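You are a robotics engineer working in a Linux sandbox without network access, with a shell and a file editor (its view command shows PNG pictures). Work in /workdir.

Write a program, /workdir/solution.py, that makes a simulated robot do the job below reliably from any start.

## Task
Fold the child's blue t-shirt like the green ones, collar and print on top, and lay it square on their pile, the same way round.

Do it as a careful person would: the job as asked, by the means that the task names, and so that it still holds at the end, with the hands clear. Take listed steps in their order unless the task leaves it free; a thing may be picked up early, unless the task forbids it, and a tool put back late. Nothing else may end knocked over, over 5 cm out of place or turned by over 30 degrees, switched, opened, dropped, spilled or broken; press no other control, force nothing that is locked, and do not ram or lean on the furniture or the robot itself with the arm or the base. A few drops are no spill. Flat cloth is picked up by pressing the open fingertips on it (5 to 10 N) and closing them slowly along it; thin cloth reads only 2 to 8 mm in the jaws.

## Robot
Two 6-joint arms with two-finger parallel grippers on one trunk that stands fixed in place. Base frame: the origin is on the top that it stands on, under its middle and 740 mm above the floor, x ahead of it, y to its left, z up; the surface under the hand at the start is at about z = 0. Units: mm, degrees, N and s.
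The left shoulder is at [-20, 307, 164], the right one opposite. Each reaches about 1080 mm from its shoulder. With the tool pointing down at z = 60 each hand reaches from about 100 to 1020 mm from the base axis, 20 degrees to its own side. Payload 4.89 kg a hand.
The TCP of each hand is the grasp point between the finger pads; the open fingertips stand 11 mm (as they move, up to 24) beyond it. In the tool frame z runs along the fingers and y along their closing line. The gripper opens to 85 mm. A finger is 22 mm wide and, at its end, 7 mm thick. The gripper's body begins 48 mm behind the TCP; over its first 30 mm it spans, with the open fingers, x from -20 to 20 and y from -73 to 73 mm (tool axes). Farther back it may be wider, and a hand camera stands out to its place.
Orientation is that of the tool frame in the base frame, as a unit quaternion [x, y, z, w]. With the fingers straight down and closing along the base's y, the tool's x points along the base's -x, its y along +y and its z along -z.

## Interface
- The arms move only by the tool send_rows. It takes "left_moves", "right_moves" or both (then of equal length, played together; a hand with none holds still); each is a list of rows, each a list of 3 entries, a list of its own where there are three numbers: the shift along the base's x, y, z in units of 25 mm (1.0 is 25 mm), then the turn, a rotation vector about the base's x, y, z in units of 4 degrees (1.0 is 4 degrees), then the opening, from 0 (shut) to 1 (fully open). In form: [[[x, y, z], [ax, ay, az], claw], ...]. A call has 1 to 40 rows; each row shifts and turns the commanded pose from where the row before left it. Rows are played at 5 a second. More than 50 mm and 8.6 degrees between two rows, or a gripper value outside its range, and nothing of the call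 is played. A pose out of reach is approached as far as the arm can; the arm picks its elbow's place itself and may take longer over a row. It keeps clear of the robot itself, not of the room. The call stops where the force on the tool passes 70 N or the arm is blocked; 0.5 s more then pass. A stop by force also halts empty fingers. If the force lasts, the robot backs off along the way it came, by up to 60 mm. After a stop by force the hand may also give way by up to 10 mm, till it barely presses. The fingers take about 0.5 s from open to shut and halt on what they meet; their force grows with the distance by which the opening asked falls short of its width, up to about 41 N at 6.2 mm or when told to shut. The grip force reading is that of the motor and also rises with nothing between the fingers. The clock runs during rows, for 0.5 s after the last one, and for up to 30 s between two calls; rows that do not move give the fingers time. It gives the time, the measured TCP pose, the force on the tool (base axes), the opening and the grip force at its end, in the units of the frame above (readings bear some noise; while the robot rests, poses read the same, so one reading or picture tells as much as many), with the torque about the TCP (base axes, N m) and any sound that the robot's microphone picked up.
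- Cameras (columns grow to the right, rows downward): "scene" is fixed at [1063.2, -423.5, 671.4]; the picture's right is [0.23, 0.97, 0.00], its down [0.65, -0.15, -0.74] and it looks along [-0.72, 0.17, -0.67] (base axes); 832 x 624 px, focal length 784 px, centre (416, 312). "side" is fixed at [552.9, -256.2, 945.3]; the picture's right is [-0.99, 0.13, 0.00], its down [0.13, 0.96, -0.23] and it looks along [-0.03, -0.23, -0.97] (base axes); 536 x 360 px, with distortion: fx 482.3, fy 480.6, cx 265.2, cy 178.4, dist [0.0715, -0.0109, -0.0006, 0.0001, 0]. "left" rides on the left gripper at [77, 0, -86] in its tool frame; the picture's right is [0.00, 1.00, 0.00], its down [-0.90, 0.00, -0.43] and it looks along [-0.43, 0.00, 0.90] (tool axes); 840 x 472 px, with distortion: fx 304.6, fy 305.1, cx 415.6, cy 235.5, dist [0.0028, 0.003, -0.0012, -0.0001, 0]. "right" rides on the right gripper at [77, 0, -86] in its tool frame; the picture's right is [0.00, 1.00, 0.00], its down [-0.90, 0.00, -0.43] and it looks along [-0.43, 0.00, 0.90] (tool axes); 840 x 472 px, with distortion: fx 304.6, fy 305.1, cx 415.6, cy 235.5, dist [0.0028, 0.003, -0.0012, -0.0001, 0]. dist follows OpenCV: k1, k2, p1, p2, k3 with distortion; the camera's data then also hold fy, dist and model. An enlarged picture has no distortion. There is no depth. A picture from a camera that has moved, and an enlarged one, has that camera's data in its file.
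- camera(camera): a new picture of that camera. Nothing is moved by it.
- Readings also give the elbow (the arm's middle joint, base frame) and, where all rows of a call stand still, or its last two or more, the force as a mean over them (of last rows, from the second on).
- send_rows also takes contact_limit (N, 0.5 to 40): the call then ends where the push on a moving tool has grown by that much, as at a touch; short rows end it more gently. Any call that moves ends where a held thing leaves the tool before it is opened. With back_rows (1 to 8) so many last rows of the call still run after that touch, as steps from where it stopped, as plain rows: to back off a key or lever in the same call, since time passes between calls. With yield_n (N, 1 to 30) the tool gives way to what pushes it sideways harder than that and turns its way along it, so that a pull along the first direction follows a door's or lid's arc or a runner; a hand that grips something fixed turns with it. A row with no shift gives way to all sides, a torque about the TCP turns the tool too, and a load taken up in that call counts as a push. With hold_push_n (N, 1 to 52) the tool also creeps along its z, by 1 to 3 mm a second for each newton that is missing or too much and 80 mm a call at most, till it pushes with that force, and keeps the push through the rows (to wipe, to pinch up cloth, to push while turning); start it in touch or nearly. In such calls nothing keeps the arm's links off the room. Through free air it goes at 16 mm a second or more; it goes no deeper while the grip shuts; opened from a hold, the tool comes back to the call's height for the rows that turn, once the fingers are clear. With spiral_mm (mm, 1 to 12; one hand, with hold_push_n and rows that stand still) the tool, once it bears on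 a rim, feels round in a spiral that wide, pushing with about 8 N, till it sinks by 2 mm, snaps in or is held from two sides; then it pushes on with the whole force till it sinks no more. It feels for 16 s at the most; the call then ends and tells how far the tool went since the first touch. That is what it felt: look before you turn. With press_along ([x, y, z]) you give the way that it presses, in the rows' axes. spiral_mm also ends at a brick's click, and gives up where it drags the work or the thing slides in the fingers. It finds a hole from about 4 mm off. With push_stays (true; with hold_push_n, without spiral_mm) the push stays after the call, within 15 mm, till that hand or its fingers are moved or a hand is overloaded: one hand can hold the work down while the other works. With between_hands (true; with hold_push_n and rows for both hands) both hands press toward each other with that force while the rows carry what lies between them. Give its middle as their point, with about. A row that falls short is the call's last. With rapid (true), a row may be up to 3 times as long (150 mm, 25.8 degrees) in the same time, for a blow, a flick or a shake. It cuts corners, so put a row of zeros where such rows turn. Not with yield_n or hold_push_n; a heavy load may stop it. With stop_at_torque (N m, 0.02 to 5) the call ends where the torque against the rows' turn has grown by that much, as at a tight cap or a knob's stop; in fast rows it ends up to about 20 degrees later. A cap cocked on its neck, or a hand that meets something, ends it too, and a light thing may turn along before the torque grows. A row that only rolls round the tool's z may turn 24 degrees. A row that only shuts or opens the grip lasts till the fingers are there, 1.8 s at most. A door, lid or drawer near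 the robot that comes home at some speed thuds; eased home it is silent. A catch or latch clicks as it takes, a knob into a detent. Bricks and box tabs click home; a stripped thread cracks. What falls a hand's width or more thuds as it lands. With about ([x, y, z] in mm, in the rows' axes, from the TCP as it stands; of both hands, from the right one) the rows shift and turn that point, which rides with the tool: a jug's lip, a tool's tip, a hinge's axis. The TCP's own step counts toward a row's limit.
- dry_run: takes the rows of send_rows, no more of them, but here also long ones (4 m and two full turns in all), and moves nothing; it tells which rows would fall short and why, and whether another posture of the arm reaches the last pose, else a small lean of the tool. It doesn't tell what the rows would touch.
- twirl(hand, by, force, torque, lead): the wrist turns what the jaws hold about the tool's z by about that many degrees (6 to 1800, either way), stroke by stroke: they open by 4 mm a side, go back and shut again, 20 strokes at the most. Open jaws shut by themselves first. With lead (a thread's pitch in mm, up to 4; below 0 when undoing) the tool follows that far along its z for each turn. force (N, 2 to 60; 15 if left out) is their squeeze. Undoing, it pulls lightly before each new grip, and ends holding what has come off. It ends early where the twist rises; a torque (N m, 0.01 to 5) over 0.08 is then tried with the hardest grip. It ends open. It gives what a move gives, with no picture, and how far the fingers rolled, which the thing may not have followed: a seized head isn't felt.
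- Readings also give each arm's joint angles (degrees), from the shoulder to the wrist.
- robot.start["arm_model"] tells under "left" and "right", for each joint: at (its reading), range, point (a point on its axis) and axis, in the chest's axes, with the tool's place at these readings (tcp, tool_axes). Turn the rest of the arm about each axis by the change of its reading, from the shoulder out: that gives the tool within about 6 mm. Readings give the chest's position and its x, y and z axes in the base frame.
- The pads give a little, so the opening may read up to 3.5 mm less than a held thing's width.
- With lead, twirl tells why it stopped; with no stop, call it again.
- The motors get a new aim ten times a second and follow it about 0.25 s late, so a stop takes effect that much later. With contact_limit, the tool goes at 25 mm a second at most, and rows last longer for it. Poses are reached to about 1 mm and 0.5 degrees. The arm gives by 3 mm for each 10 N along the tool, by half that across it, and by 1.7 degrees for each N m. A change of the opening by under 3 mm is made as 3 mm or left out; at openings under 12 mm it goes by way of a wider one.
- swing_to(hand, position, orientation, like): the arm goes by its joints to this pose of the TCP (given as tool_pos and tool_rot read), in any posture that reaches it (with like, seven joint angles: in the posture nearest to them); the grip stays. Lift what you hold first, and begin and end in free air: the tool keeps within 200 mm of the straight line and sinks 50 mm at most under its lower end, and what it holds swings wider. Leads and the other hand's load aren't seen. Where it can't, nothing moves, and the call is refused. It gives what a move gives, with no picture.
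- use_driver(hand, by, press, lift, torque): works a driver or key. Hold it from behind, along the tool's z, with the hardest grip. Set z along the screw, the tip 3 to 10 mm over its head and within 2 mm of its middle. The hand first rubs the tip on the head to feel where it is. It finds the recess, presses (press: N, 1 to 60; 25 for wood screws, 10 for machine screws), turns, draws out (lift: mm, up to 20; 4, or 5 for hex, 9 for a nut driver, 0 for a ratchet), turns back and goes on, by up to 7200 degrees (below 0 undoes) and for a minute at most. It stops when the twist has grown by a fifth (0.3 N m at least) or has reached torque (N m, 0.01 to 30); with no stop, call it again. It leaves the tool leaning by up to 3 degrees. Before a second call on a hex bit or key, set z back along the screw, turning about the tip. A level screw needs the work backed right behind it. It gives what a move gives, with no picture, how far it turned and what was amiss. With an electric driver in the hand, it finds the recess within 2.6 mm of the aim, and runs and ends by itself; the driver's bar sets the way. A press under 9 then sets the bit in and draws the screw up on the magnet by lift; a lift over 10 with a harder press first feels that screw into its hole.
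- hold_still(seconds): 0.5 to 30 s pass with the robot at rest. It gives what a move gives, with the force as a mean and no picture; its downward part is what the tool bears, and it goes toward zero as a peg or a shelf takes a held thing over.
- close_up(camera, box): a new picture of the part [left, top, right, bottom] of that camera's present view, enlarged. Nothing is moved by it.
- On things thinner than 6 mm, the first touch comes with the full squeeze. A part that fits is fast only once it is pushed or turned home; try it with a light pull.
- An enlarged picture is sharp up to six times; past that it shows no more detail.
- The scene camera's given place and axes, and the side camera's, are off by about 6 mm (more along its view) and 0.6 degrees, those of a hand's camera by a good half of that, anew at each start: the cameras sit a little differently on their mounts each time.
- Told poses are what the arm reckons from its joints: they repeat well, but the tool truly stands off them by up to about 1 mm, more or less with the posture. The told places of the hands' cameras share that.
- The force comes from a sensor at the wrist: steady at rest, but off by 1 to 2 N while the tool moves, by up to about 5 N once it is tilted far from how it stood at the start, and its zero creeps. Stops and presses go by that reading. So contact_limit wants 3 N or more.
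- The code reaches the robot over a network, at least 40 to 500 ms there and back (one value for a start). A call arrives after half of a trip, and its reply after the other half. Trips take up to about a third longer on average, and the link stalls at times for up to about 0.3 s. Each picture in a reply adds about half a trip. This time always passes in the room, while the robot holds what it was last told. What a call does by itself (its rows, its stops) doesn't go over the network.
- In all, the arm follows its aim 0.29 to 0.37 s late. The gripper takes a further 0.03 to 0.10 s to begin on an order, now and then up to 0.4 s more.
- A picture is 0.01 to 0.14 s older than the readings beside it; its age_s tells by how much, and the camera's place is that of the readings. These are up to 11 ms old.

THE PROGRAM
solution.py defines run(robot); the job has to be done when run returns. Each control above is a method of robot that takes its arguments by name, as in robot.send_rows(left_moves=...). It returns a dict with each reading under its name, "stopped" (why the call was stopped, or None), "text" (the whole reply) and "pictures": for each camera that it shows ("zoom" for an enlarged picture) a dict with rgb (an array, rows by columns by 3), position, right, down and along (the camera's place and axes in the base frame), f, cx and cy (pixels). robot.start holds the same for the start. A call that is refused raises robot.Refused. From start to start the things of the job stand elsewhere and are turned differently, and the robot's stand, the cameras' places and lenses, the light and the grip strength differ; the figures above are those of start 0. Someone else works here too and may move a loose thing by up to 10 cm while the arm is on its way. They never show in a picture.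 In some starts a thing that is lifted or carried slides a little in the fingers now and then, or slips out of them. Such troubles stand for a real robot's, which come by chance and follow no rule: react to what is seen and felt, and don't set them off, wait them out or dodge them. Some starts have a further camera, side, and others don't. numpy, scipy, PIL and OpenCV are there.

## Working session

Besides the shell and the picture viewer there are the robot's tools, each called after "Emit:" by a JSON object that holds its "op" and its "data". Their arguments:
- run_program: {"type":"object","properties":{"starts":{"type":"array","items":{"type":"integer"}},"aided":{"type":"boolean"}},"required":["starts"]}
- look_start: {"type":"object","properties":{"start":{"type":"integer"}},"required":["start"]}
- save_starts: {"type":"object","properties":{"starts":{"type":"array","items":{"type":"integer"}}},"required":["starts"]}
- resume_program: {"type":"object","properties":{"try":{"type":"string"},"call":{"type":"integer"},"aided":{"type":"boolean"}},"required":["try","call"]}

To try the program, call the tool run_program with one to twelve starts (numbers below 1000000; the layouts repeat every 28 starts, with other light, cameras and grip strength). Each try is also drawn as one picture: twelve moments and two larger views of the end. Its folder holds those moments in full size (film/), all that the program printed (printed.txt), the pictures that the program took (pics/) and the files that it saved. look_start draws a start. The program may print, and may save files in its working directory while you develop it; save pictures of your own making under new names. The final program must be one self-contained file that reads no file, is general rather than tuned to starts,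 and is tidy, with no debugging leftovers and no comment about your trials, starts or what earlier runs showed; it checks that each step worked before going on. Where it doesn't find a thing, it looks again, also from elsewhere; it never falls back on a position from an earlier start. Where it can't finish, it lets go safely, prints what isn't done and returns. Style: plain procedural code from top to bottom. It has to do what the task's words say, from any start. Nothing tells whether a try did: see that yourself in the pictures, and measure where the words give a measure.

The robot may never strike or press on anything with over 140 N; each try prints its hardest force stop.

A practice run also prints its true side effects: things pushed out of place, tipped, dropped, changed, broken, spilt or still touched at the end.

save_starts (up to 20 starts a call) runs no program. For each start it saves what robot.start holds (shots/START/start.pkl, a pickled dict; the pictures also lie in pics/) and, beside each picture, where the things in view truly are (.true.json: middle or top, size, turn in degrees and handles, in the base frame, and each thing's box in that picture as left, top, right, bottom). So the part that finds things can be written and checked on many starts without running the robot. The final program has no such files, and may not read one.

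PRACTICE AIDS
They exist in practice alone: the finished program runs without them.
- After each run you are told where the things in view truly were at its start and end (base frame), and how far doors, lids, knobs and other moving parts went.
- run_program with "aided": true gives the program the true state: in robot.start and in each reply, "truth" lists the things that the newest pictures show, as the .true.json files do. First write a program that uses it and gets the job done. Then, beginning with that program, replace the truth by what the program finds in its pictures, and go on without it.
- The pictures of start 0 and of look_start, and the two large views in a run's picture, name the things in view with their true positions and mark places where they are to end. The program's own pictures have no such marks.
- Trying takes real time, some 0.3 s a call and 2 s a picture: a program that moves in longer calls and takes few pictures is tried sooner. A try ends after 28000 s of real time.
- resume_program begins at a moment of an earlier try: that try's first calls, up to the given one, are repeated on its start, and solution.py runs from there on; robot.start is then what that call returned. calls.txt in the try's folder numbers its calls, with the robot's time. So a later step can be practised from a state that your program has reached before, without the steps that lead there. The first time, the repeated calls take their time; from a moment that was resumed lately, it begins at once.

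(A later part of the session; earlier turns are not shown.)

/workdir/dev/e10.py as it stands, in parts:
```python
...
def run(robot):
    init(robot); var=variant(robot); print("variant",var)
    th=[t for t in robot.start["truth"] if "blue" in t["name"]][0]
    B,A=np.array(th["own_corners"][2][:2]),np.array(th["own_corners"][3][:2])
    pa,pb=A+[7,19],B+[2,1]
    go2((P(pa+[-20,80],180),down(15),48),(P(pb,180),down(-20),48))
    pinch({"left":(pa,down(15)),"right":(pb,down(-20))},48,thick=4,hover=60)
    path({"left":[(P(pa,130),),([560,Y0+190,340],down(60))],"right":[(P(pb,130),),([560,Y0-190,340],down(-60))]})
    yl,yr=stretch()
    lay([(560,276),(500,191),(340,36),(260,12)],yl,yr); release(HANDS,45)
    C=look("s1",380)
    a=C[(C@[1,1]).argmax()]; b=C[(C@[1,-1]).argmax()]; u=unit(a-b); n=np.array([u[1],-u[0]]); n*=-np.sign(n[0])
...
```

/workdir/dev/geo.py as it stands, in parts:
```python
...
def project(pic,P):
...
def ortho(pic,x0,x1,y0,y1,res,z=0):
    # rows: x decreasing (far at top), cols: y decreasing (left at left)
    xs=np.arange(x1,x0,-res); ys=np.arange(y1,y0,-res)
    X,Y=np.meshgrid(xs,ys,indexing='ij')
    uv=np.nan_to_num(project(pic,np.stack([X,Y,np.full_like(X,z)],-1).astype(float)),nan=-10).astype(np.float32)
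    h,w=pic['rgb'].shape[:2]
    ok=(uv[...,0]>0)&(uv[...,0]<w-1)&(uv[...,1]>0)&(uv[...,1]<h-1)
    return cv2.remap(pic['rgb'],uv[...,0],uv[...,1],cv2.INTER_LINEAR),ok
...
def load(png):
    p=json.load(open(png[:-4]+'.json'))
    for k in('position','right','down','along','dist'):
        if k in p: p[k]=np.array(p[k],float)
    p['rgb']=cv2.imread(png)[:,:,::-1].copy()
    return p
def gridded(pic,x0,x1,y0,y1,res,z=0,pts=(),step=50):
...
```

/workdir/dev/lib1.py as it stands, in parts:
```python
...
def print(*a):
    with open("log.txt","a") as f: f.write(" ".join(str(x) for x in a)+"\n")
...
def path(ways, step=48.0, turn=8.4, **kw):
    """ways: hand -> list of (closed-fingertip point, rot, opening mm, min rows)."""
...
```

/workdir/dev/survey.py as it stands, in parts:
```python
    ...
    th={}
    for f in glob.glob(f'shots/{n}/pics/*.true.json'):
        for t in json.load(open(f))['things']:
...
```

```bash
cd /workdir; cat dev/geo.py dev/kin.py dev/tab0.py dev/place0.py dev/maps.py; ls tmp | head -80
```

```text
import numpy as np,cv2
def project(pic,P):
    d=np.asarray(P,float)-pic['position']
    z=d@pic['along']; zz=np.where(z>1,z,np.nan)
    x=(d@pic['right'])/zz; y=(d@pic['down'])/zz
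    if 'dist' in pic:
        k1,k2,p1,p2,k3=pic['dist']; r2=x*x+y*y
        g=1+k1*r2+k2*r2*r2+k3*r2**3
        x,y=np.where(r2<3.2,x*g+2*p1*x*y+p2*(r2+2*x*x),np.nan),y*g+p1*(r2+2*y*y)+2*p2*x*y
    return np.stack([pic['cx']+pic['f']*x,pic['cy']+pic.get('fy',pic['f'])*y],-1)
def ortho(pic,x0,x1,y0,y1,res,z=0):
    # rows: x decreasing (far at top), cols: y decreasing (left at left)
    xs=np.arange(x1,x0,-res); ys=np.arange(y1,y0,-res)
    X,Y=np.meshgrid(xs,ys,indexing='ij')
    uv=np.nan_to_num(project(pic,np.stack([X,Y,np.full_like(X,z)],-1).astype(float)),nan=-10).astype(np.float32)
    h,w=pic['rgb'].shape[:2]
    ok=(uv[...,0]>0)&(uv[...,0]<w-1)&(uv[...,1]>0)&(uv[...,1]<h-1)
    return cv2.remap(pic['rgb'],uv[...,0],uv[...,1],cv2.INTER_LINEAR),ok
import json
def load(png):
    p=json.load(open(png[:-4]+'.json'))
    for k in('position','right','down','along','dist'):
        if k in p: p[k]=np.array(p[k],float)
    p['rgb']=cv2.imread(png)[:,:,::-1].copy()
    return p
def gridded(pic,x0,x1,y0,y1,res,z=0,pts=(),step=50):
    im,ok=ortho(pic,x0,x1,y0,y1,res,z); im=im[:,:,::-1].copy()
    px=lambda x,y:(int(round((y1-y)/res)),int(round((x1-x)/res)))
    ov=im.copy()
    for x in range(int(np.ceil(x0/step))*step,int(x1)+1,step):
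        cv2.line(ov,px(x,y0),px(x,y1),(0,255,255),1); cv2.putText(im,str(x),(2,px(x,0)[1]-2),0,0.4,(0,0,255),1,cv2.LINE_AA)
    for y in range(int(np.ceil(y0/step))*step,int(y1)+1,step):
        cv2.line(ov,px(x0,y),px(x1,y),(0,255,255),1); cv2.putText(im,str(y),(px(0,y)[0]+2,12),0,0.4,(0,0,255),1,cv2.LINE_AA)
    im=cv2.addWeighted(im,0.8,ov,0.2,0)
    for p in pts: cv2.circle(im,px(p[0],p[1]),4,(0,0,255),-1)
    return im
import numpy as np
SIDE={"left":1,"right":-1}
def capsules(side,p,yaw,width,par=None):
    """Tool straight down. p (...,3), yaw deg (...), returns A,B (...,n,3), R (n), ok, wrist angle."""
    p=np.array(p,float)*[1,side,1]; yaw=np.radians(np.asarray(yaw,float))*side
    yaw=np.broadcast_to(yaw,p.shape[:-1])
    base=np.array([60.,420,164]); up=np.array([0,0,1.])
    d=p-base; r=np.hypot(d[...,0],d[...,1])
    head=np.arctan2(d[...,1],d[...,0])+np.arcsin(np.clip(134/r,0,1))
    f=np.stack([np.cos(head),np.sin(head),0*head],-1); s=np.stack([np.sin(head),-np.cos(head),0*head],-1)
    a=np.sqrt(np.maximum(r*r-134**2,0))-100; b=d[...,2]+242
    D=np.hypot(a,b)
    ok=(D>125)&(D<805)&(r>140)
    e=np.arctan2(b,a)+np.arccos(np.clip((425**2+D*D-392**2)/(2*425*D),-1,1))
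    E=base+f*(425*np.cos(e))[...,None]+up*(425*np.sin(e))[...,None]
    W=base+f*a[...,None]+up*b[...,None]
    O=base+0*f
    x=-np.stack([np.cos(yaw),np.sin(yaw),0*yaw],-1); y=np.stack([-np.sin(yaw),np.cos(yaw),0*yaw],-1)
    hw=np.asarray(width/2+18.)[...,None]
    C=[(O-up*164,O+up*20,65),(O+s*38,O+s*158,60),(O+s*138,E+s*138,50),(E+s*27,E+s*147,55),(E+s*7,W+s*7,38),
       (W-s*13,W+s*127,40),(W+s*134-f*20,W+s*134+f*100,40),(p+up*262,p+up*100,42),
       (p+up*65-y*hw,p+up*65+y*hw,20),(p-up*5-y*(hw-16),p-up*5+y*(hw-16),13),(p+up*92+x*80,p+up*110+x*60,22)]
    A=np.stack([c[0] for c in C],-2)*[1,side,1]; B=np.stack([c[1] for c in C],-2)*[1,side,1]
    return A,B,np.array([c[2] for c in C],float),ok,np.degrees(yaw-head)
def segdist(A,B,C,D):
    u,v,w=B-A,D-C,A-C
    a,b,c,d,e=[(m*n).sum(-1) for m,n in((u,u),(u,v),(v,v),(u,w),(v,w))]
    s=np.clip((b*e-c*d)/(a*c-b*b+1e-6),0,1)
    t=np.clip((b*s+e)/c,0,1); s=np.clip((b*t-d)/a,0,1)
    return np.linalg.norm(w+u*s[...,None]-v*t[...,None],axis=-1)
def gaps(X,Y):
    return segdist(X[0][...,:,None,:],X[1][...,:,None,:],Y[0][...,None,:,:],Y[1][...,None,:,:])-X[2][:,None]-Y[2][None,:]
import sys,glob,pickle,json; sys.path.insert(0,'dev')
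from geo import *
RES=5
def classes(rgb):
    f=cv2.GaussianBlur(rgb.astype(np.float32),(0,0),1.2)+4
    L=np.log(f); g=L.mean(2)
    grad=np.hypot(cv2.Sobel(g,cv2.CV_32F,1,0),cv2.Sobel(g,cv2.CV_32F,0,1))/8
    rough=cv2.blur(grad,(7,7))
    return L,g,rough
def votes(pic):
    L,g,rough=classes(pic['rgb'])
    smooth=(rough<0.012)&(g>np.log(55))
    smooth[290:]=False
    ch=np.stack([L[...,0]-L[...,1],L[...,2]-L[...,1]],-1)
    neutral=smooth&(np.abs(ch).max(-1)<0.25)
    c0=np.median(ch[neutral],0); g0=np.median(g[neutral])
    ch=ch-c0
    table=(np.abs(ch).max(-1)<0.06)&(g>g0-0.6)&(rough<0.03)
    blue=(ch[...,1]-ch[...,0]>0.35)&(ch[...,1]>0.05); green=(ch[...,0]<-0.15)&(ch[...,1]<-0.25)
    v=np.where(table|blue|green,255,1).astype(np.uint8); v[280:]=128
    im,ok=ortho(dict(pic,rgb=v),-200,1200,-1000,1000,RES)
    return np.where(ok,(im.astype(np.float32)-128)/127,0)
def fit(V):
    xs=np.arange(1200,-200,-RES); ys=np.arange(1000,-1000,-RES); X,Y=np.meshgrid(xs,ys,indexing='ij')
    m=np.abs(V)>0.1; X,Y,v=X[m],Y[m],V[m]; best=None
    for th in np.arange(-10,80,1.0):
        c,s=np.cos(np.radians(th)),np.sin(np.radians(th))
        a=((X*c+Y*s+1600)/RES).astype(int); b=((-X*s+Y*c+1600)/RES).astype(int)
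        H=np.bincount(a*640+b,v,640*640).reshape(640,640)
        a0=int((250*c+1600)/RES); b0=int((-250*s+1600)/RES); lo=[a0-20,b0-20]; hi=[a0+20,b0+20]
        for it in range(3):
            for k,cen in((0,a0),(1,b0)):
                pr=H[:,lo[1]:hi[1]].sum(1) if k==0 else H[lo[0]:hi[0]].sum(0)
                pr=pr+0.01
                hi[k]=cen+1+np.cumsum(pr[cen:]).argmax(); lo[k]=cen-1-np.cumsum(pr[:cen][::-1]).argmax()
        sc=H[lo[0]:hi[0],lo[1]:hi[1]].sum()
        if best is None or sc>best[0]: best=(sc,th,[x*RES-1600 for x in lo],[x*RES-1600 for x in hi])
    return best[1:]
out={}
for n in range(28):
    s=pickle.load(open(f'shots/{n}/start.pkl','rb'))
    pics=[load(f) for f in glob.glob(f'runs/00[67]_start{n}/pics/00[2356]_[lr]*.png')]
    if not pics: continue
    V=np.clip(sum(votes(p) for p in pics),-1,1)
    th,lo,hi=fit(V); out[n]=(float(th),[int(x) for x in lo],[int(x) for x in hi]); print(n,out[n])
pickle.dump(out,open('tmp/tables.pkl','wb'))
import sys,glob,pickle,json; sys.path.insert(0,'dev')
from kin import *
import cv2
T=pickle.load(open('tmp/tables.pkl','rb'))
PILE={2:(130,-215,60),5:(452,52,136),6:(405,-20,125),9:(465,-5,112),12:(403,33,118),15:(365,-21,160),18:(511,-5,146),20:(470,-25,138),21:(400,28,126),23:(450,-56,141),25:(450,-38,132),27:(428,-13,120)}
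MAST=(np.array([[0,0,0.],[-10,0,60]]),np.array([[0,0,60.],[-120,0,1000]]),np.array([45,20.]))
# reach map
gx=np.arange(-100,800,10.); gy=np.arange(-600,600,10.); X,Y=np.meshgrid(gx,gy,indexing='ij')
def reach(side,z):
    best=np.full(X.shape,-99.)
    for yaw in range(-180,180,30):
        C=capsules(side,np.stack([X,Y,0*X+z],-1),yaw,35)
        c=np.minimum(gaps(C,C)[...,5:,:3].min((-1,-2))-32,gaps(C,MAST)[...,2:,:].min((-1,-2))-12)
        O=(np.array([[60,-420.*side,0]]),np.array([[60,-420.*side,200]]),np.array([70.]))
        c=np.minimum(c,gaps(C,O).min((-1,-2))-10)
        best=np.maximum(best,np.where(C[3],c,-99))
    return best
RM={1:reach(1,26),-1:reach(-1,26)}
def rc(side,p): return RM[side][np.clip(((p[...,0]+105)/10).astype(int),0,len(gx)-1),np.clip(((p[...,1]+605)/10).astype(int),0,len(gy)-1)]
def pair(a,b): return np.maximum(np.minimum(rc(1,a),rc(-1,b)),np.minimum(rc(1,b),rc(-1,a)))
def poly(pts,step=30):
    out=[]
    for a,b in zip(pts,pts[1:]+pts[:1]):
        a,b=np.array(a,float),np.array(b,float); n=int(np.linalg.norm(b-a)/step)+1
        out+=[a+(b-a)*k/n for k in range(n)]
    return np.array(out)
half=[(157,0),(157,250),(185,255),(190,330),(130,385),(50,425)]
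OUT=half+[(-u,v) for u,v in half[::-1]]
def fill(pts):
    g=np.array([(u,v) for u in range(-200,201,25) for v in range(0,430,25)],float)
    c=np.array(pts,np.float32); return np.vstack([poly(pts),[p for p in g if cv2.pointPolygonTest(c,tuple(p),False)>0]])
PANEL=[(95,0),(95,400),(50,425),(-50,425),(-95,400),(-95,0)]
def search(n,mode):
    th,lo,hi=T[n]; px,py,pa=PILE[n]
    cx,cy,an=np.meshgrid(np.arange(60,500,10.),np.arange(-300,301,10.),np.radians(np.arange(0,360,10)),indexing='ij')
    cx,cy,an=cx.ravel(),cy.ravel(),an.ravel()
    def W(pts):
        pts=np.array(pts,float); u,v=pts[:,0],pts[:,1]-212
        return np.stack([cx[:,None]+np.cos(an)[:,None]*v+np.sin(an)[:,None]*u,cy[:,None]+np.sin(an)[:,None]*v-np.cos(an)[:,None]*u],-1)
    def table(p):
        a,b=(p[...,0]+p[...,1])*.7071,(p[...,1]-p[...,0])*.7071
        return np.minimum(np.minimum(hi[0]-a,b-lo[1]),330-b).min(-1)
    def robot(p): return np.minimum(np.linalg.norm(p,axis=-1)-42,np.hypot(p[...,0]-60,abs(p[...,1])-420)-77).min(-1)
    def pile(p):
        c,s=np.cos(np.radians(pa)),np.sin(np.radians(pa)); d=p-[px,py]
        return np.maximum(abs(d[...,0]*c+d[...,1]*s)-122,abs(-d[...,0]*s+d[...,1]*c)-98).min(-1)
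    if mode=='std':
        G=W([(138,20),(-138,20),(165,300),(-165,300),(75,390),(-75,390)])
        R=np.min([pair(G[:,0],G[:,1]),pair(G[:,0],G[:,2]),pair(G[:,1],G[:,3]),pair(G[:,4],G[:,5])],0); shape=OUT
    elif mode=='strip':
        G=W([(95,20),(-95,20),(95,385),(-95,385),(75,390),(-75,390)])
        R=np.min([pair(G[:,0],G[:,1]),pair(G[:,0],G[:,2]),pair(G[:,1],G[:,3]),pair(G[:,4],G[:,5])],0); shape=PANEL
    keep=R>0; cx,cy,an,R,G=cx[keep],cy[keep],an[keep],R[keep],G[keep]
    Pn=W(fill(shape)); t,r,p=table(Pn),robot(Pn),pile(Pn); pp=pile(W(fill(PANEL))); pg=pile(G)
    sc=np.min([t,r,p,R+20],0); i=sc.argmax()
    s=f'{n} {mode} all-clear {sc[i]:.0f} at {cx[i]:.0f},{cy[i]:.0f},{np.degrees(an[i]):.0f}'
    sc=np.min([t,r,pp,pg-20,R+20],0); i=sc.argmax()
    print(s,f'| flaps on pile {sc[i]:.0f} (overlap {p[i]:.0f}) at {cx[i]:.0f},{cy[i]:.0f},{np.degrees(an[i]):.0f}')
for n in PILE:
    if n==2: continue
    for m in('std','strip'): search(n,m)
im=np.zeros(X.shape+(3,),np.uint8); im[...,0]=(RM[1]>0)*255; im[...,2]=(RM[-1]>0)*255
im=cv2.resize(im[::-1,::-1],None,fx=5,fy=5,interpolation=0)
for x in range(-100,800,100): cv2.line(im,(0,(795-x)//2),(600,(795-x)//2),(0,200,0),1); cv2.putText(im,str(x),(0,(795-x)//2),0,.4,(255,255,255))
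for y in range(-500,600,100): cv2.line(im,((595-y)//2,0),((595-y)//2,450),(0,200,0),1); cv2.putText(im,str(y),((595-y)//2,10),0,.4,(255,255,255))
cv2.imwrite('tmp/m.jpg',im)
import pickle,sys; sys.path.insert(0,'dev')
from geo import *
ims=[]
res=5
for n in range(28):
    s=pickle.load(open(f'shots/{n}/start.pkl','rb'))
    out=None
    for cam in ('left','right','scene','side'):
        p=s['pictures'][cam]
        if cam in('left','right'):
            p=dict(p); p['rgb']=p['rgb'][:400]
        im,ok=ortho(p,-700,1200,-1000,1000,res)
        if out is None: out=im.copy()
        out[ok]=im[ok]
    out=out[:,:,::-1].copy()
    px=lambda x,y:(int((1000-y)/res),int((1200-x)/res))
    for x in range(-600,1201,200): cv2.line(out,px(x,-1000),px(x,1000),(0,200,200) if x==0 else (90,90,90),1)
    for y in range(-1000,1001,200): cv2.line(out,px(-700,y),px(1200,y),(0,200,200) if y==0 else (90,90,90),1)
    for y in(420,-420): cv2.circle(out,px(60,y),15,(0,0,255),2)
    cv2.putText(out,str(n),(5,25),0,0.9,(0,255,255),2)
    ims.append(out)
for k in range(2):
    sub=ims[k*16:k*16+16]
    cv2.imwrite(f'tmp/map_{k}.jpg',np.vstack([np.hstack(sub[i:i+4]) for i in range(0,len(sub),4)]))
left_0.jpg
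left_1.jpg
m.jpg
m2.jpg
map_0.jpg
map_1.jpg
mock
right_0.jpg
right_1.jpg
scene_0.jpg
scene_1.jpg
side_0.jpg
side_1.jpg
tables.pkl
top.log
```

```bash
cd /workdir; cat > dev/mapB.py <<'E'
import pickle,sys,glob; sys.path.insert(0,'dev')
from geo import *
T=pickle.load(open('tmp/tables.pkl','rb')); print(T)
ims=[];res=3
for n in map(int,sys.argv[1:]):
    s=pickle.load(open(f'shots/{n}/start.pkl','rb'))
    pics=[load(f) for f in sorted(glob.glob(f'runs/00[67]_start{n}/pics/00[1-9]_[lr]*.png'))]
    out=np.zeros((int(np.ceil(1400/res)),int(np.ceil(1500/res)),3),np.uint8)
    for p in [s['pictures']['scene']]+pics:
        p=dict(p)
        if p['f']<400: p['rgb']=p['rgb'][:280]
        im,ok=ortho(p,-600,800,-750,750,res); out[ok]=im[ok]
    out=out[:,:,::-1].copy()
    px=lambda x,y:(int((750-y)/res),int((800-x)/res))
    for x in range(-600,801,200): cv2.line(out,px(x,-1000),px(x,1000),(0,200,200) if x==0 else (90,90,90),1)
    for y in range(-1000,1001,200): cv2.line(out,px(-700,y),px(1200,y),(0,200,200) if y==0 else (90,90,90),1)
    for y in(420,-420): cv2.circle(out,px(60,y),25,(0,0,255),2)
    cv2.circle(out,px(0,0),15,(0,0,255),2)
    cv2.putText(out,str(n),(5,25),0,0.9,(0,255,255),2); ims.append(out)
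cv2.imwrite('tmp/m.jpg',np.vstack([np.hstack(ims[i:i+4]) for i in range(0,len(ims),4)]))
E
python dev/mapB.py 2 5 6 9 12 15 16 18 20 21 23 27
```

```text
{2: (45.0, [-195, -435], [520, 1600]), 5: (45.0, [-1600, -510], [530, 325]), 6: (45.0, [-1600, -510], [480, 1600]), 7: (45.0, [-300, -925], [520, 570]), 9: (45.0, [-1600, -515], [530, 330]), 12: (45.0, [-1600, -510], [540, 315]), 14: (45.0, [-325, -795], [515, 590]), 15: (45.0, [-1600, -510], [430, 210]), 16: (0.0, [-65, -1600], [1600, 485]), 18: (45.0, [-1600, -515], [535, 325]), 20: (45.0, [-1600, -515], [535, 330]), 21: (45.0, [-1600, -510], [480, 1600]), 23: (45.0, [-1600, -510], [435, 185]), 25: (45.0, [-1600, -510], [435, 210]), 27: (45.0, [-1600, -510], [535, 320])}
```

View /workdir/tmp/m.jpg

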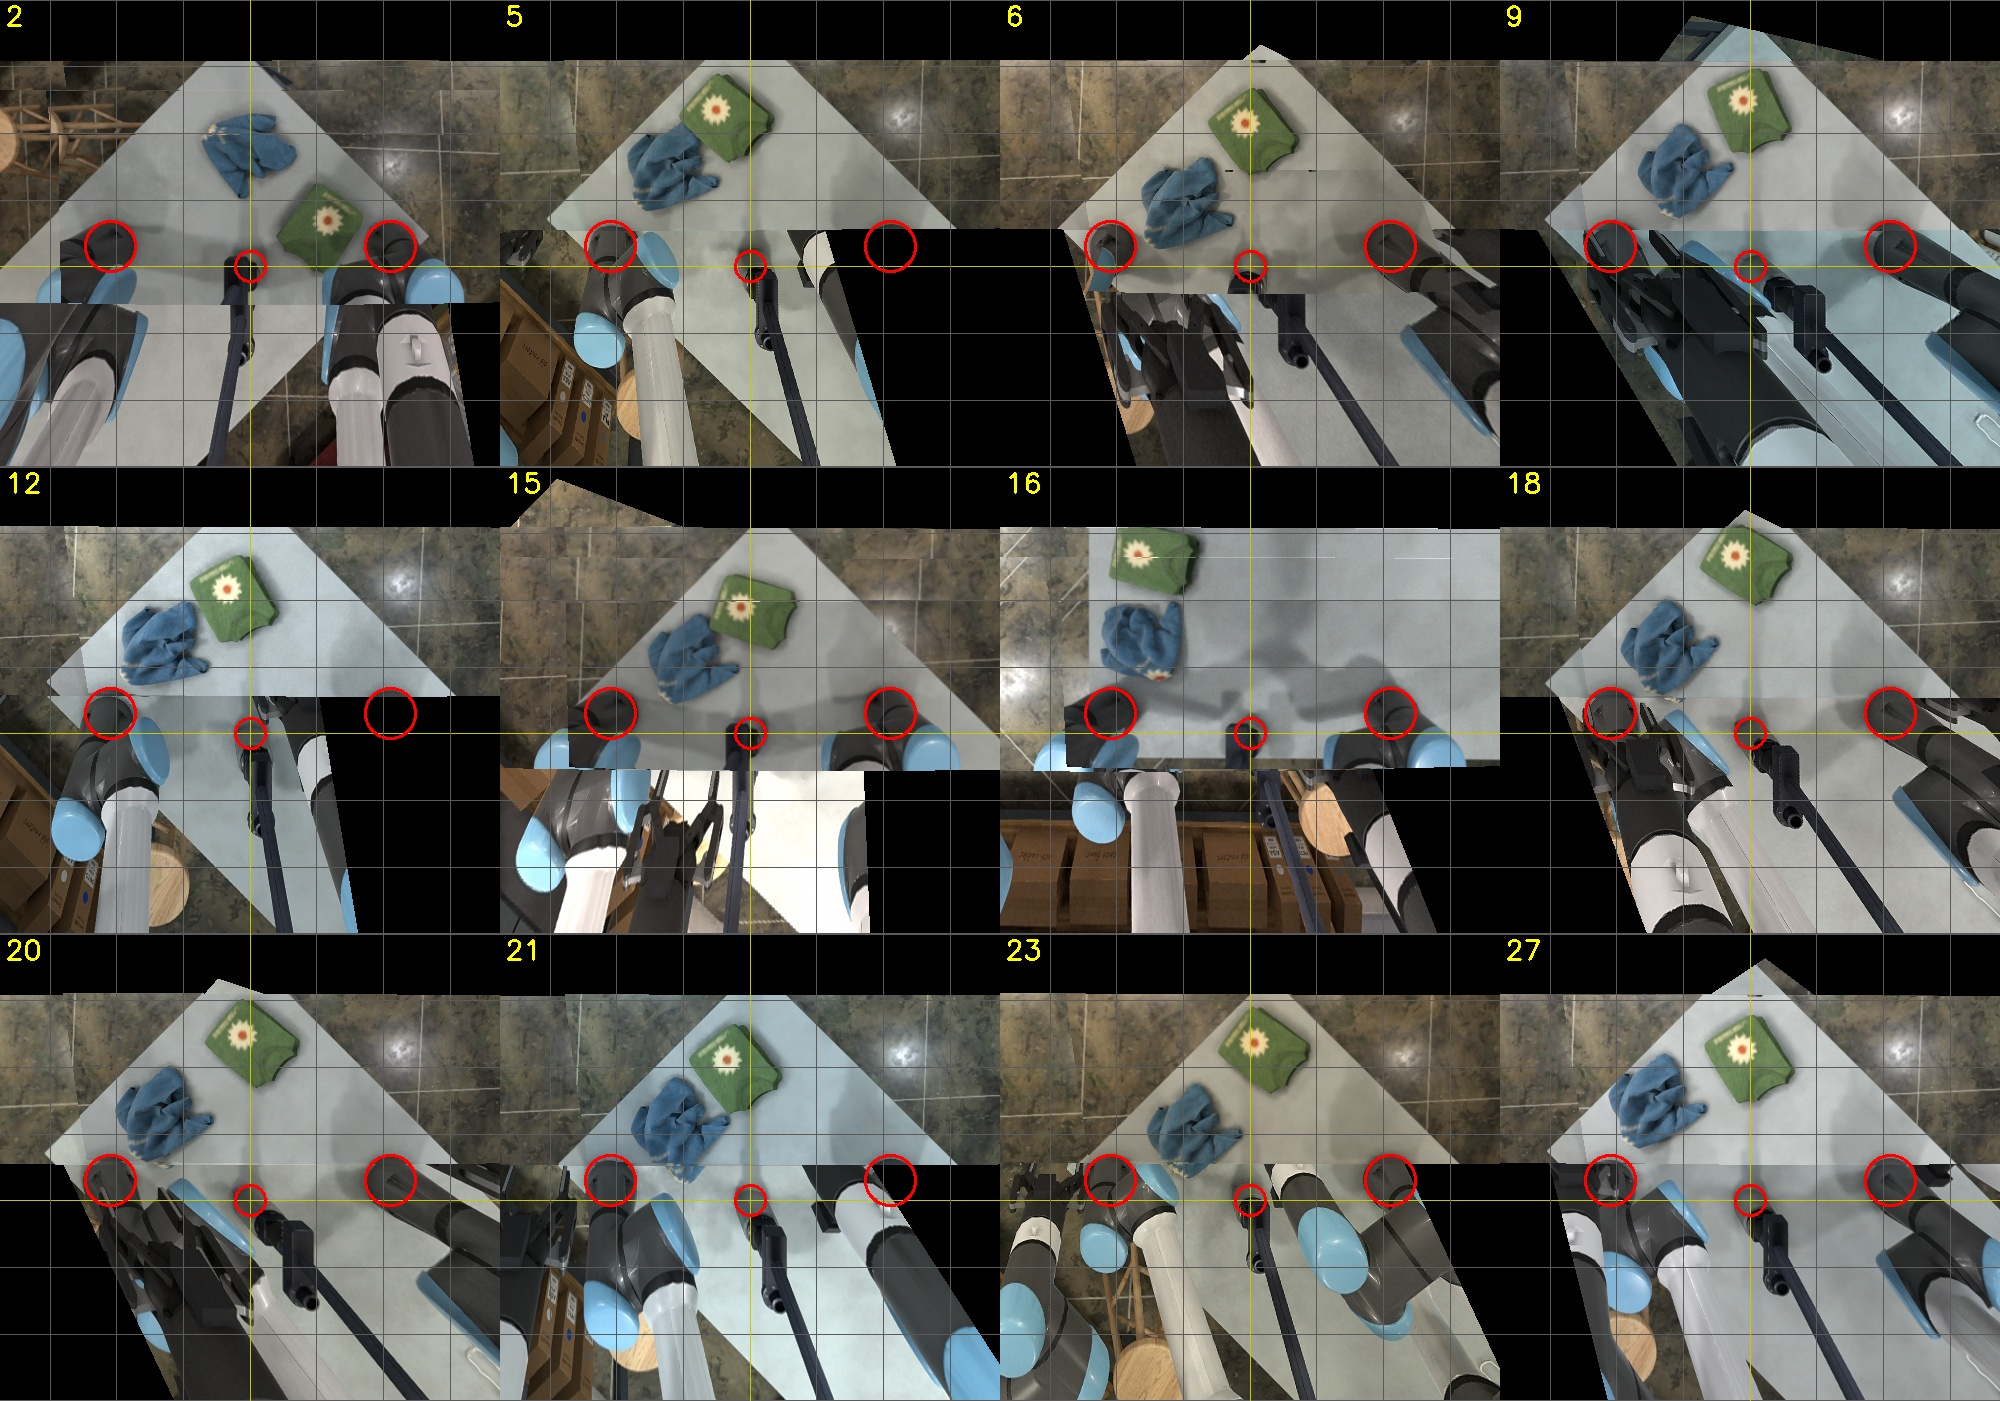

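```bash
cd /workdir; time python dev/place0.py; python - <<'E'
import pickle,json
s=pickle.load(open('shots/1/start.pkl','rb'))
print(s.keys()); print(json.dumps(s['arm_model'],default=lambda a:a.tolist())[:3000])
E
cat dev/fitk.py
```

```text
5 std all-clear 18 at 210,-180,320 | flaps on pile 18 (overlap 39) at 210,-180,320
5 strip all-clear 58 at 100,-180,190 | flaps on pile 58 (overlap 86) at 100,-180,190
6 std all-clear -25 at 80,60,30 | flaps on pile -6 (overlap -50) at 250,-170,300
6 strip all-clear 46 at 70,-180,20 | flaps on pile 46 (overlap 50) at 70,-180,20
9 std all-clear 6 at 220,-150,120 | flaps on pile 17 (overlap -36) at 220,70,90
9 strip all-clear 58 at 100,-180,190 | flaps on pile 58 (overlap 79) at 100,-180,190
12 std all-clear -10 at 240,-180,310 | flaps on pile 8 (overlap -20) at 230,-170,310
12 strip all-clear 52 at 90,-170,20 | flaps on pile 52 (overlap 56) at 90,-170,20
15 std all-clear -26 at 70,110,40 | flaps on pile -14 (overlap -60) at 220,-170,150
15 strip all-clear 29 at 160,-220,350 | flaps on pile 25 (overlap 42) at 160,-230,350
18 std all-clear 22 at 220,-170,320 | flaps on pile 31 (overlap -22) at 230,90,90
18 strip all-clear 58 at 100,-180,190 | flaps on pile 58 (overlap 90) at 100,180,170
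20 std all-clear 10 at 220,200,40 | flaps on pile 21 (overlap -24) at 250,130,220
20 strip all-clear 58 at 100,180,170 | flaps on pile 57 (overlap 60) at 100,180,170
21 std all-clear -11 at 240,-190,310 | flaps on pile 7 (overlap -38) at 220,-140,150
21 strip all-clear 54 at 100,-180,10 | flaps on pile 51 (overlap 51) at 90,-170,20
23 std all-clear -12 at 160,100,300 | flaps on pile 5 (overlap -45) at 200,-40,260
23 strip all-clear 50 at 110,170,350 | flaps on pile 50 (overlap 74) at 110,170,350
25 std all-clear -18 at 190,140,40 | flaps on pile 4 (overlap -44) at 200,-50,260
25 strip all-clear 50 at 110,170,350 | flaps on pile 49 (overlap 49) at 80,-170,20
27 std all-clear -0 at 220,190,210 | flaps on pile 8 (overlap -40) at 250,160,220
27 strip all-clear 52 at 100,-180,10 | flaps on pile 52 (overlap 52) at 100,-180,10
dict_keys(['stopped', 'text', 'time', 'left_tool_pos', 'left_tool_rot', 'left_ft_force', 'left_ft_torque', 'left_width', 'left_gripper_force', 'left_joint angles', 'left_elbow', 'right_tool_pos', 'right_tool_rot', 'right_ft_force', 'right_ft_torque', 'right_width', 'right_gripper_force', 'right_joint angles', 'right_elbow', 'chest position', 'chest axes', 'pictures', 'arm_model'])
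{"left": {"at": [32.0, 11.91, 0.0, 88.96, 100.89, 89.98, 32.03], "range": [[-170.0, 170.0], [-95.0, 112.0], [0.0, 0.0], [2.0, 164.0], [-66.0, 273.0], [-170.0, 170.0], [-175.0, 175.0]], "point": [[60.0, 420.0, 0.0], [-13.1, 303.0, 0.0], [-13.1, 303.0, 0.0], [130.7, 367.6, 415.9], [457.1, 163.6, 342.0], [389.8, 55.9, 342.0], [474.6, 2.9, 242.0]], "axis": [[0.0, 0.0, -1.0], [0.5299, 0.8481, 0.0], [0.0, 0.0, 0.0], [0.5299, 0.8481, 0.0], [-0.5299, -0.8481, 0.0], [0.8481, -0.5299, 0.0003], [0.0, 0.0005, 1.0]], "slides": [false, false, false, false, false, false, false], "tcp": [474.6, 2.8, 99.9], "tool_axes": [[-1.0, -0.0006, 0.0], [-0.0006, 1.0, -0.0005], [0.0, -0.0005, -1.0]]}, "right": {"at": [-35.76, 0.24, 0.0, 101.27, 101.43, 89.93, -35.62], "range": [[-170.0, 170.0], [-95.0, 112.0], [0.0, 0.0], [2.0, 164.0], [-66.0, 273.0], [-170.0, 170.0], [-175.0, 175.0]], "point": [[60.0, -420.0, 0.0], [140.6, -308.0, 0.0], [140.6, -308.0, 0.0], [65.6, -415.4, 425.0], [377.3, -639.8, 346.8], [451.5, -536.8, 346.8], [532.6, -595.0, 246.6]], "axis": [[0.0, 0.0, 1.0], [0.5844, 0.8115, 0.0], [0.0, 0.0, 0.0], [0.5844, 0.8115, 0.0], [-0.5844, -0.8115, 0.0], [-0.8115, 0.5844, 0.0015], [-0.0005, 0.0018, -1.0]], "slides": [false, false, false, false, false, false, false], "tcp": [532.5, -594.8, 104.6], "tool_axes": [[-1.0, 0.0024, 0.0005], [0.0024, 1.0, 0.0018], [-0.0005, 0.0018, -1.0]]}}
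import pickle,glob,re,sys,collections; sys.path.insert(0,'dev')
from kin import *
MAST=(np.array([[0,0,0.],[0,0,0]]),np.array([[0,0,60.],[0,0,1000]]),np.array([40,20.]))
res=collections.defaultdict(list); why=collections.Counter(); ex={}
for f in glob.glob('runs/007*/dry.pkl'):
    for mode,g,ways,text in pickle.load(open(f,'rb')):
        m=re.findall(r'(left|right) hand would fall short: row ([\d, ]+).*?\(row (\d+): ([^;]*);',text)
        if not m: why['none']+=1; ex['none']=text; continue
        h,_,row,w=min(m,key=lambda x:int(x[2])); row=int(row); why[(mode,w,row==1)]+=1; ex[(mode,w)]=text
        if row==1: continue
        k=(row-1.5)/30
        X={hh:capsules(SIDE[hh],ww[0][0]+(ww[1][0]-ww[0][0])*k,ww[0][1],85*g) for hh,ww in ways.items()}
        if mode==0:
            G=gaps(X[h],X[h])[5:,:3]; M=gaps(X[h],MAST)[2:]
            i=np.unravel_index(G.argmin(),G.shape); j=np.unravel_index(M.argmin(),M.shape)
            p=ways[h][0][0]+(ways[h][1][0]-ways[h][0][0])*k
            if G.min()<M.min(): res[(w,'self',int(i[0]+5),int(i[1]))].append(G.min())
            else: res[(w,'mast',int(j[0]+2),int(j[1]),int(p[2]))].append(M.min())
        else:
            G=gaps(X['left'],X['right']); i=np.unravel_index(G.argmin(),G.shape)
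            res[(w,'both',)+tuple(sorted(map(int,i)))].append(G.min())
print(why)
for k in sorted(res,key=str): print(k,len(res[k]),np.percentile(res[k],[0,25,50,75,100]).round())
for k in ex: print(k,ex[k][:300])/workdir/dev/kin.py:9: RuntimeWarning: divide by zero encountered in divide
  head=np.arctan2(d[...,1],d[...,0])+np.arcsin(np.clip(134/r,0,1))

real	1m0.528s
user	0m44.518s
sys	0m15.387s
```

View /workdir/start0/pics/000_scene.png

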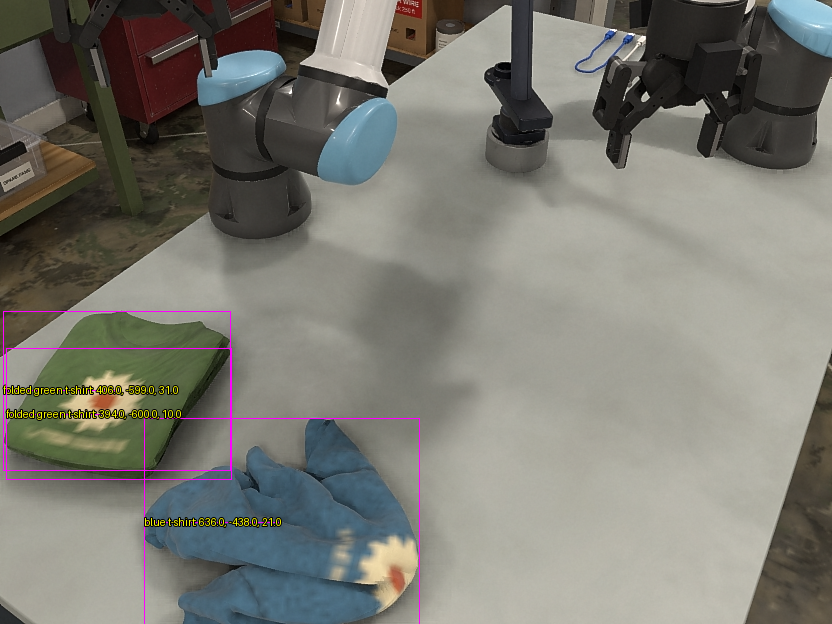

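```bash
cd /workdir; cat > dev/heapv.py <<'E'
import pickle,sys,glob,json; sys.path.insert(0,'dev')
from geo import *
ims=[]
for n in (5,6,9,12,15,16,2,7):
    t=[x for x in json.load(open(glob.glob(f'shots/{n}/pics/*scene*.true.json')[0])) if 'blue' in x['name']] if False else None
    best=None
    for f in sorted(glob.glob(f'shots/{n}/pics/*.true.json')):
        d=json.load(open(f)); d=d if isinstance(d,list) else d.get('things',d)
        for x in d:
            if 'blue' in x['name']: th=x
    c=np.array(th['centre'],float)
    for f in sorted(glob.glob(f'runs/00[67]_start{n}/pics/00[1-9]_[lr]*.png')):
        p=load(f); uv=project(p,c); d=np.linalg.norm(c[:2]-p['position'][:2])+np.linalg.norm(c-p['position'])*0.5
        if uv[1]<190 and uv[1]>60 and (best is None or d<best[0]): best=(d,p)
    if best is None: continue
    im=gridded(best[1],c[0]-180,c[0]+180,c[1]-180,c[1]+180,0.8,8,pts=th['own_corners']+[th['neck']],step=100)[:450,:450]
    cv2.putText(im,str(n),(200,440),0,.7,(0,0,255),2); ims.append(im)
while len(ims)%4: ims.append(ims[0]*0)
cv2.imwrite('tmp/m.jpg',np.vstack([np.hstack(ims[i:i+4]) for i in range(0,len(ims),4)]))
E
python dev/heapv.py; python - <<'E'
import glob,json,numpy as np
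for n in range(28):
    for f in sorted(glob.glob(f'/workdir/shots/{n}/pics/*.true.json')):
        d=json.load(open(f)); d=d if isinstance(d,list) else d.get('things',d)
        for x in d:
            if 'blue' in x['name']: th=x
    B,A=np.array(th['own_corners'][2][:2]),np.array(th['own_corners'][3][:2])
    print(n,'A',A,'B',B,'A-B %.0f'%np.degrees(np.arctan2(*(A-B)[::-1])),'rL(A) %.0f rR(A) %.0f rL(B) %.0f rR(B) %.0f'%tuple(np.linalg.norm(p-b) for p in(A,B) for b in([60,420],[60,-420])))
E
```

```text
0 A [ 502. -408.] B [ 690. -519.] A-B 149 rL(A) 939 rR(A) 442 rL(B) 1131 rR(B) 638
1 A [ 406. -237.] B [ 597. -342.] A-B 151 rL(A) 743 rR(A) 391 rL(B) 932 rR(B) 543
2 A [219.   4.] B [428. -57.] A-B 164 rL(A) 445 rR(A) 453 rL(B) 602 rR(B) 517
3 A [ 462. -394.] B [ 680. -408.] A-B 176 rL(A) 908 rR(A) 403 rL(B) 1034 rR(B) 620
4 A [ 518. -258.] B [ 703. -374.] A-B 148 rL(A) 818 rR(A) 486 rL(B) 1022 rR(B) 645
5 A [279. 104.] B [386. 295.] A-B -119 rL(A) 384 rR(A) 568 rL(B) 349 rR(B) 786
6 A [164.  60.] B [281. 244.] A-B -122 rL(A) 375 rR(A) 491 rL(B) 283 rR(B) 700
7 A [ 547. -420.] B [ 764. -400.] A-B -175 rL(A) 971 rR(A) 487 rL(B) 1081 rR(B) 704
8 A [ 463. -239.] B [ 677. -283.] A-B 168 rL(A) 772 rR(A) 442 rL(B) 935 rR(B) 632
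9 A [314.  74.] B [330. 291.] A-B -94 rL(A) 429 rR(A) 555 rL(B) 299 rR(B) 761
10 A [ 438. -363.] B [ 656. -351.] A-B -177 rL(A) 869 rR(A) 382 rL(B) 975 rR(B) 600
11 A [ 413. -326.] B [ 620. -393.] A-B 162 rL(A) 825 rR(A) 365 rL(B) 987 rR(B) 561
12 A [219. 131.] B [358. 300.] A-B -129 rL(A) 330 rR(A) 573 rL(B) 321 rR(B) 779
13 A [ 425. -381.] B [ 635. -438.] A-B 165 rL(A) 880 rR(A) 367 rL(B) 1033 rR(B) 575
14 A [ 570. -439.] B [ 788. -425.] A-B -176 rL(A) 999 rR(A) 510 rL(B) 1115 rR(B) 728
15 A [212.  49.] B [287. 254.] A-B -110 rL(A) 401 rR(A) 493 rL(B) 281 rR(B) 711
16 A [383. 244.] B [237. 406.] A-B -48 rL(A) 368 rR(A) 738 rL(B) 178 rR(B) 845
17 A [ 470. -260.] B [ 631. -407.] A-B 138 rL(A) 794 rR(A) 440 rL(B) 1005 rR(B) 571
18 A [287. 117.] B [300. 335.] A-B -93 rL(A) 379 rR(A) 583 rL(B) 255 rR(B) 792
19 A [ 391. -246.] B [ 610. -250.] A-B 179 rL(A) 744 rR(A) 374 rL(B) 867 rR(B) 576
20 A [262. 123.] B [322. 333.] A-B -106 rL(A) 359 rR(A) 579 rL(B) 276 rR(B) 797
21 A [266.  78.] B [278. 296.] A-B -93 rL(A) 399 rR(A) 539 rL(B) 251 rR(B) 748
22 A [325. 119.] B [331. 337.] A-B -92 rL(A) 401 rR(A) 601 rL(B) 283 rR(B) 804
23 A [216.  44.] B [262. 257.] A-B -102 rL(A) 407 rR(A) 490 rL(B) 260 rR(B) 706
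24 A [ 495. -298.] B [ 709. -342.] A-B 168 rL(A) 839 rR(A) 452 rL(B) 1001 rR(B) 654
25 A [132.  58.] B [256. 238.] A-B -125 rL(A) 369 rR(A) 483 rL(B) 267 rR(B) 687
26 A [ 456. -189.] B [ 643. -301.] A-B 149 rL(A) 726 rR(A) 458 rL(B) 927 rR(B) 595
27 A [303. 141.] B [371. 349.] A-B -108 rL(A) 370 rR(A) 611 rL(B) 319 rR(B) 830
```

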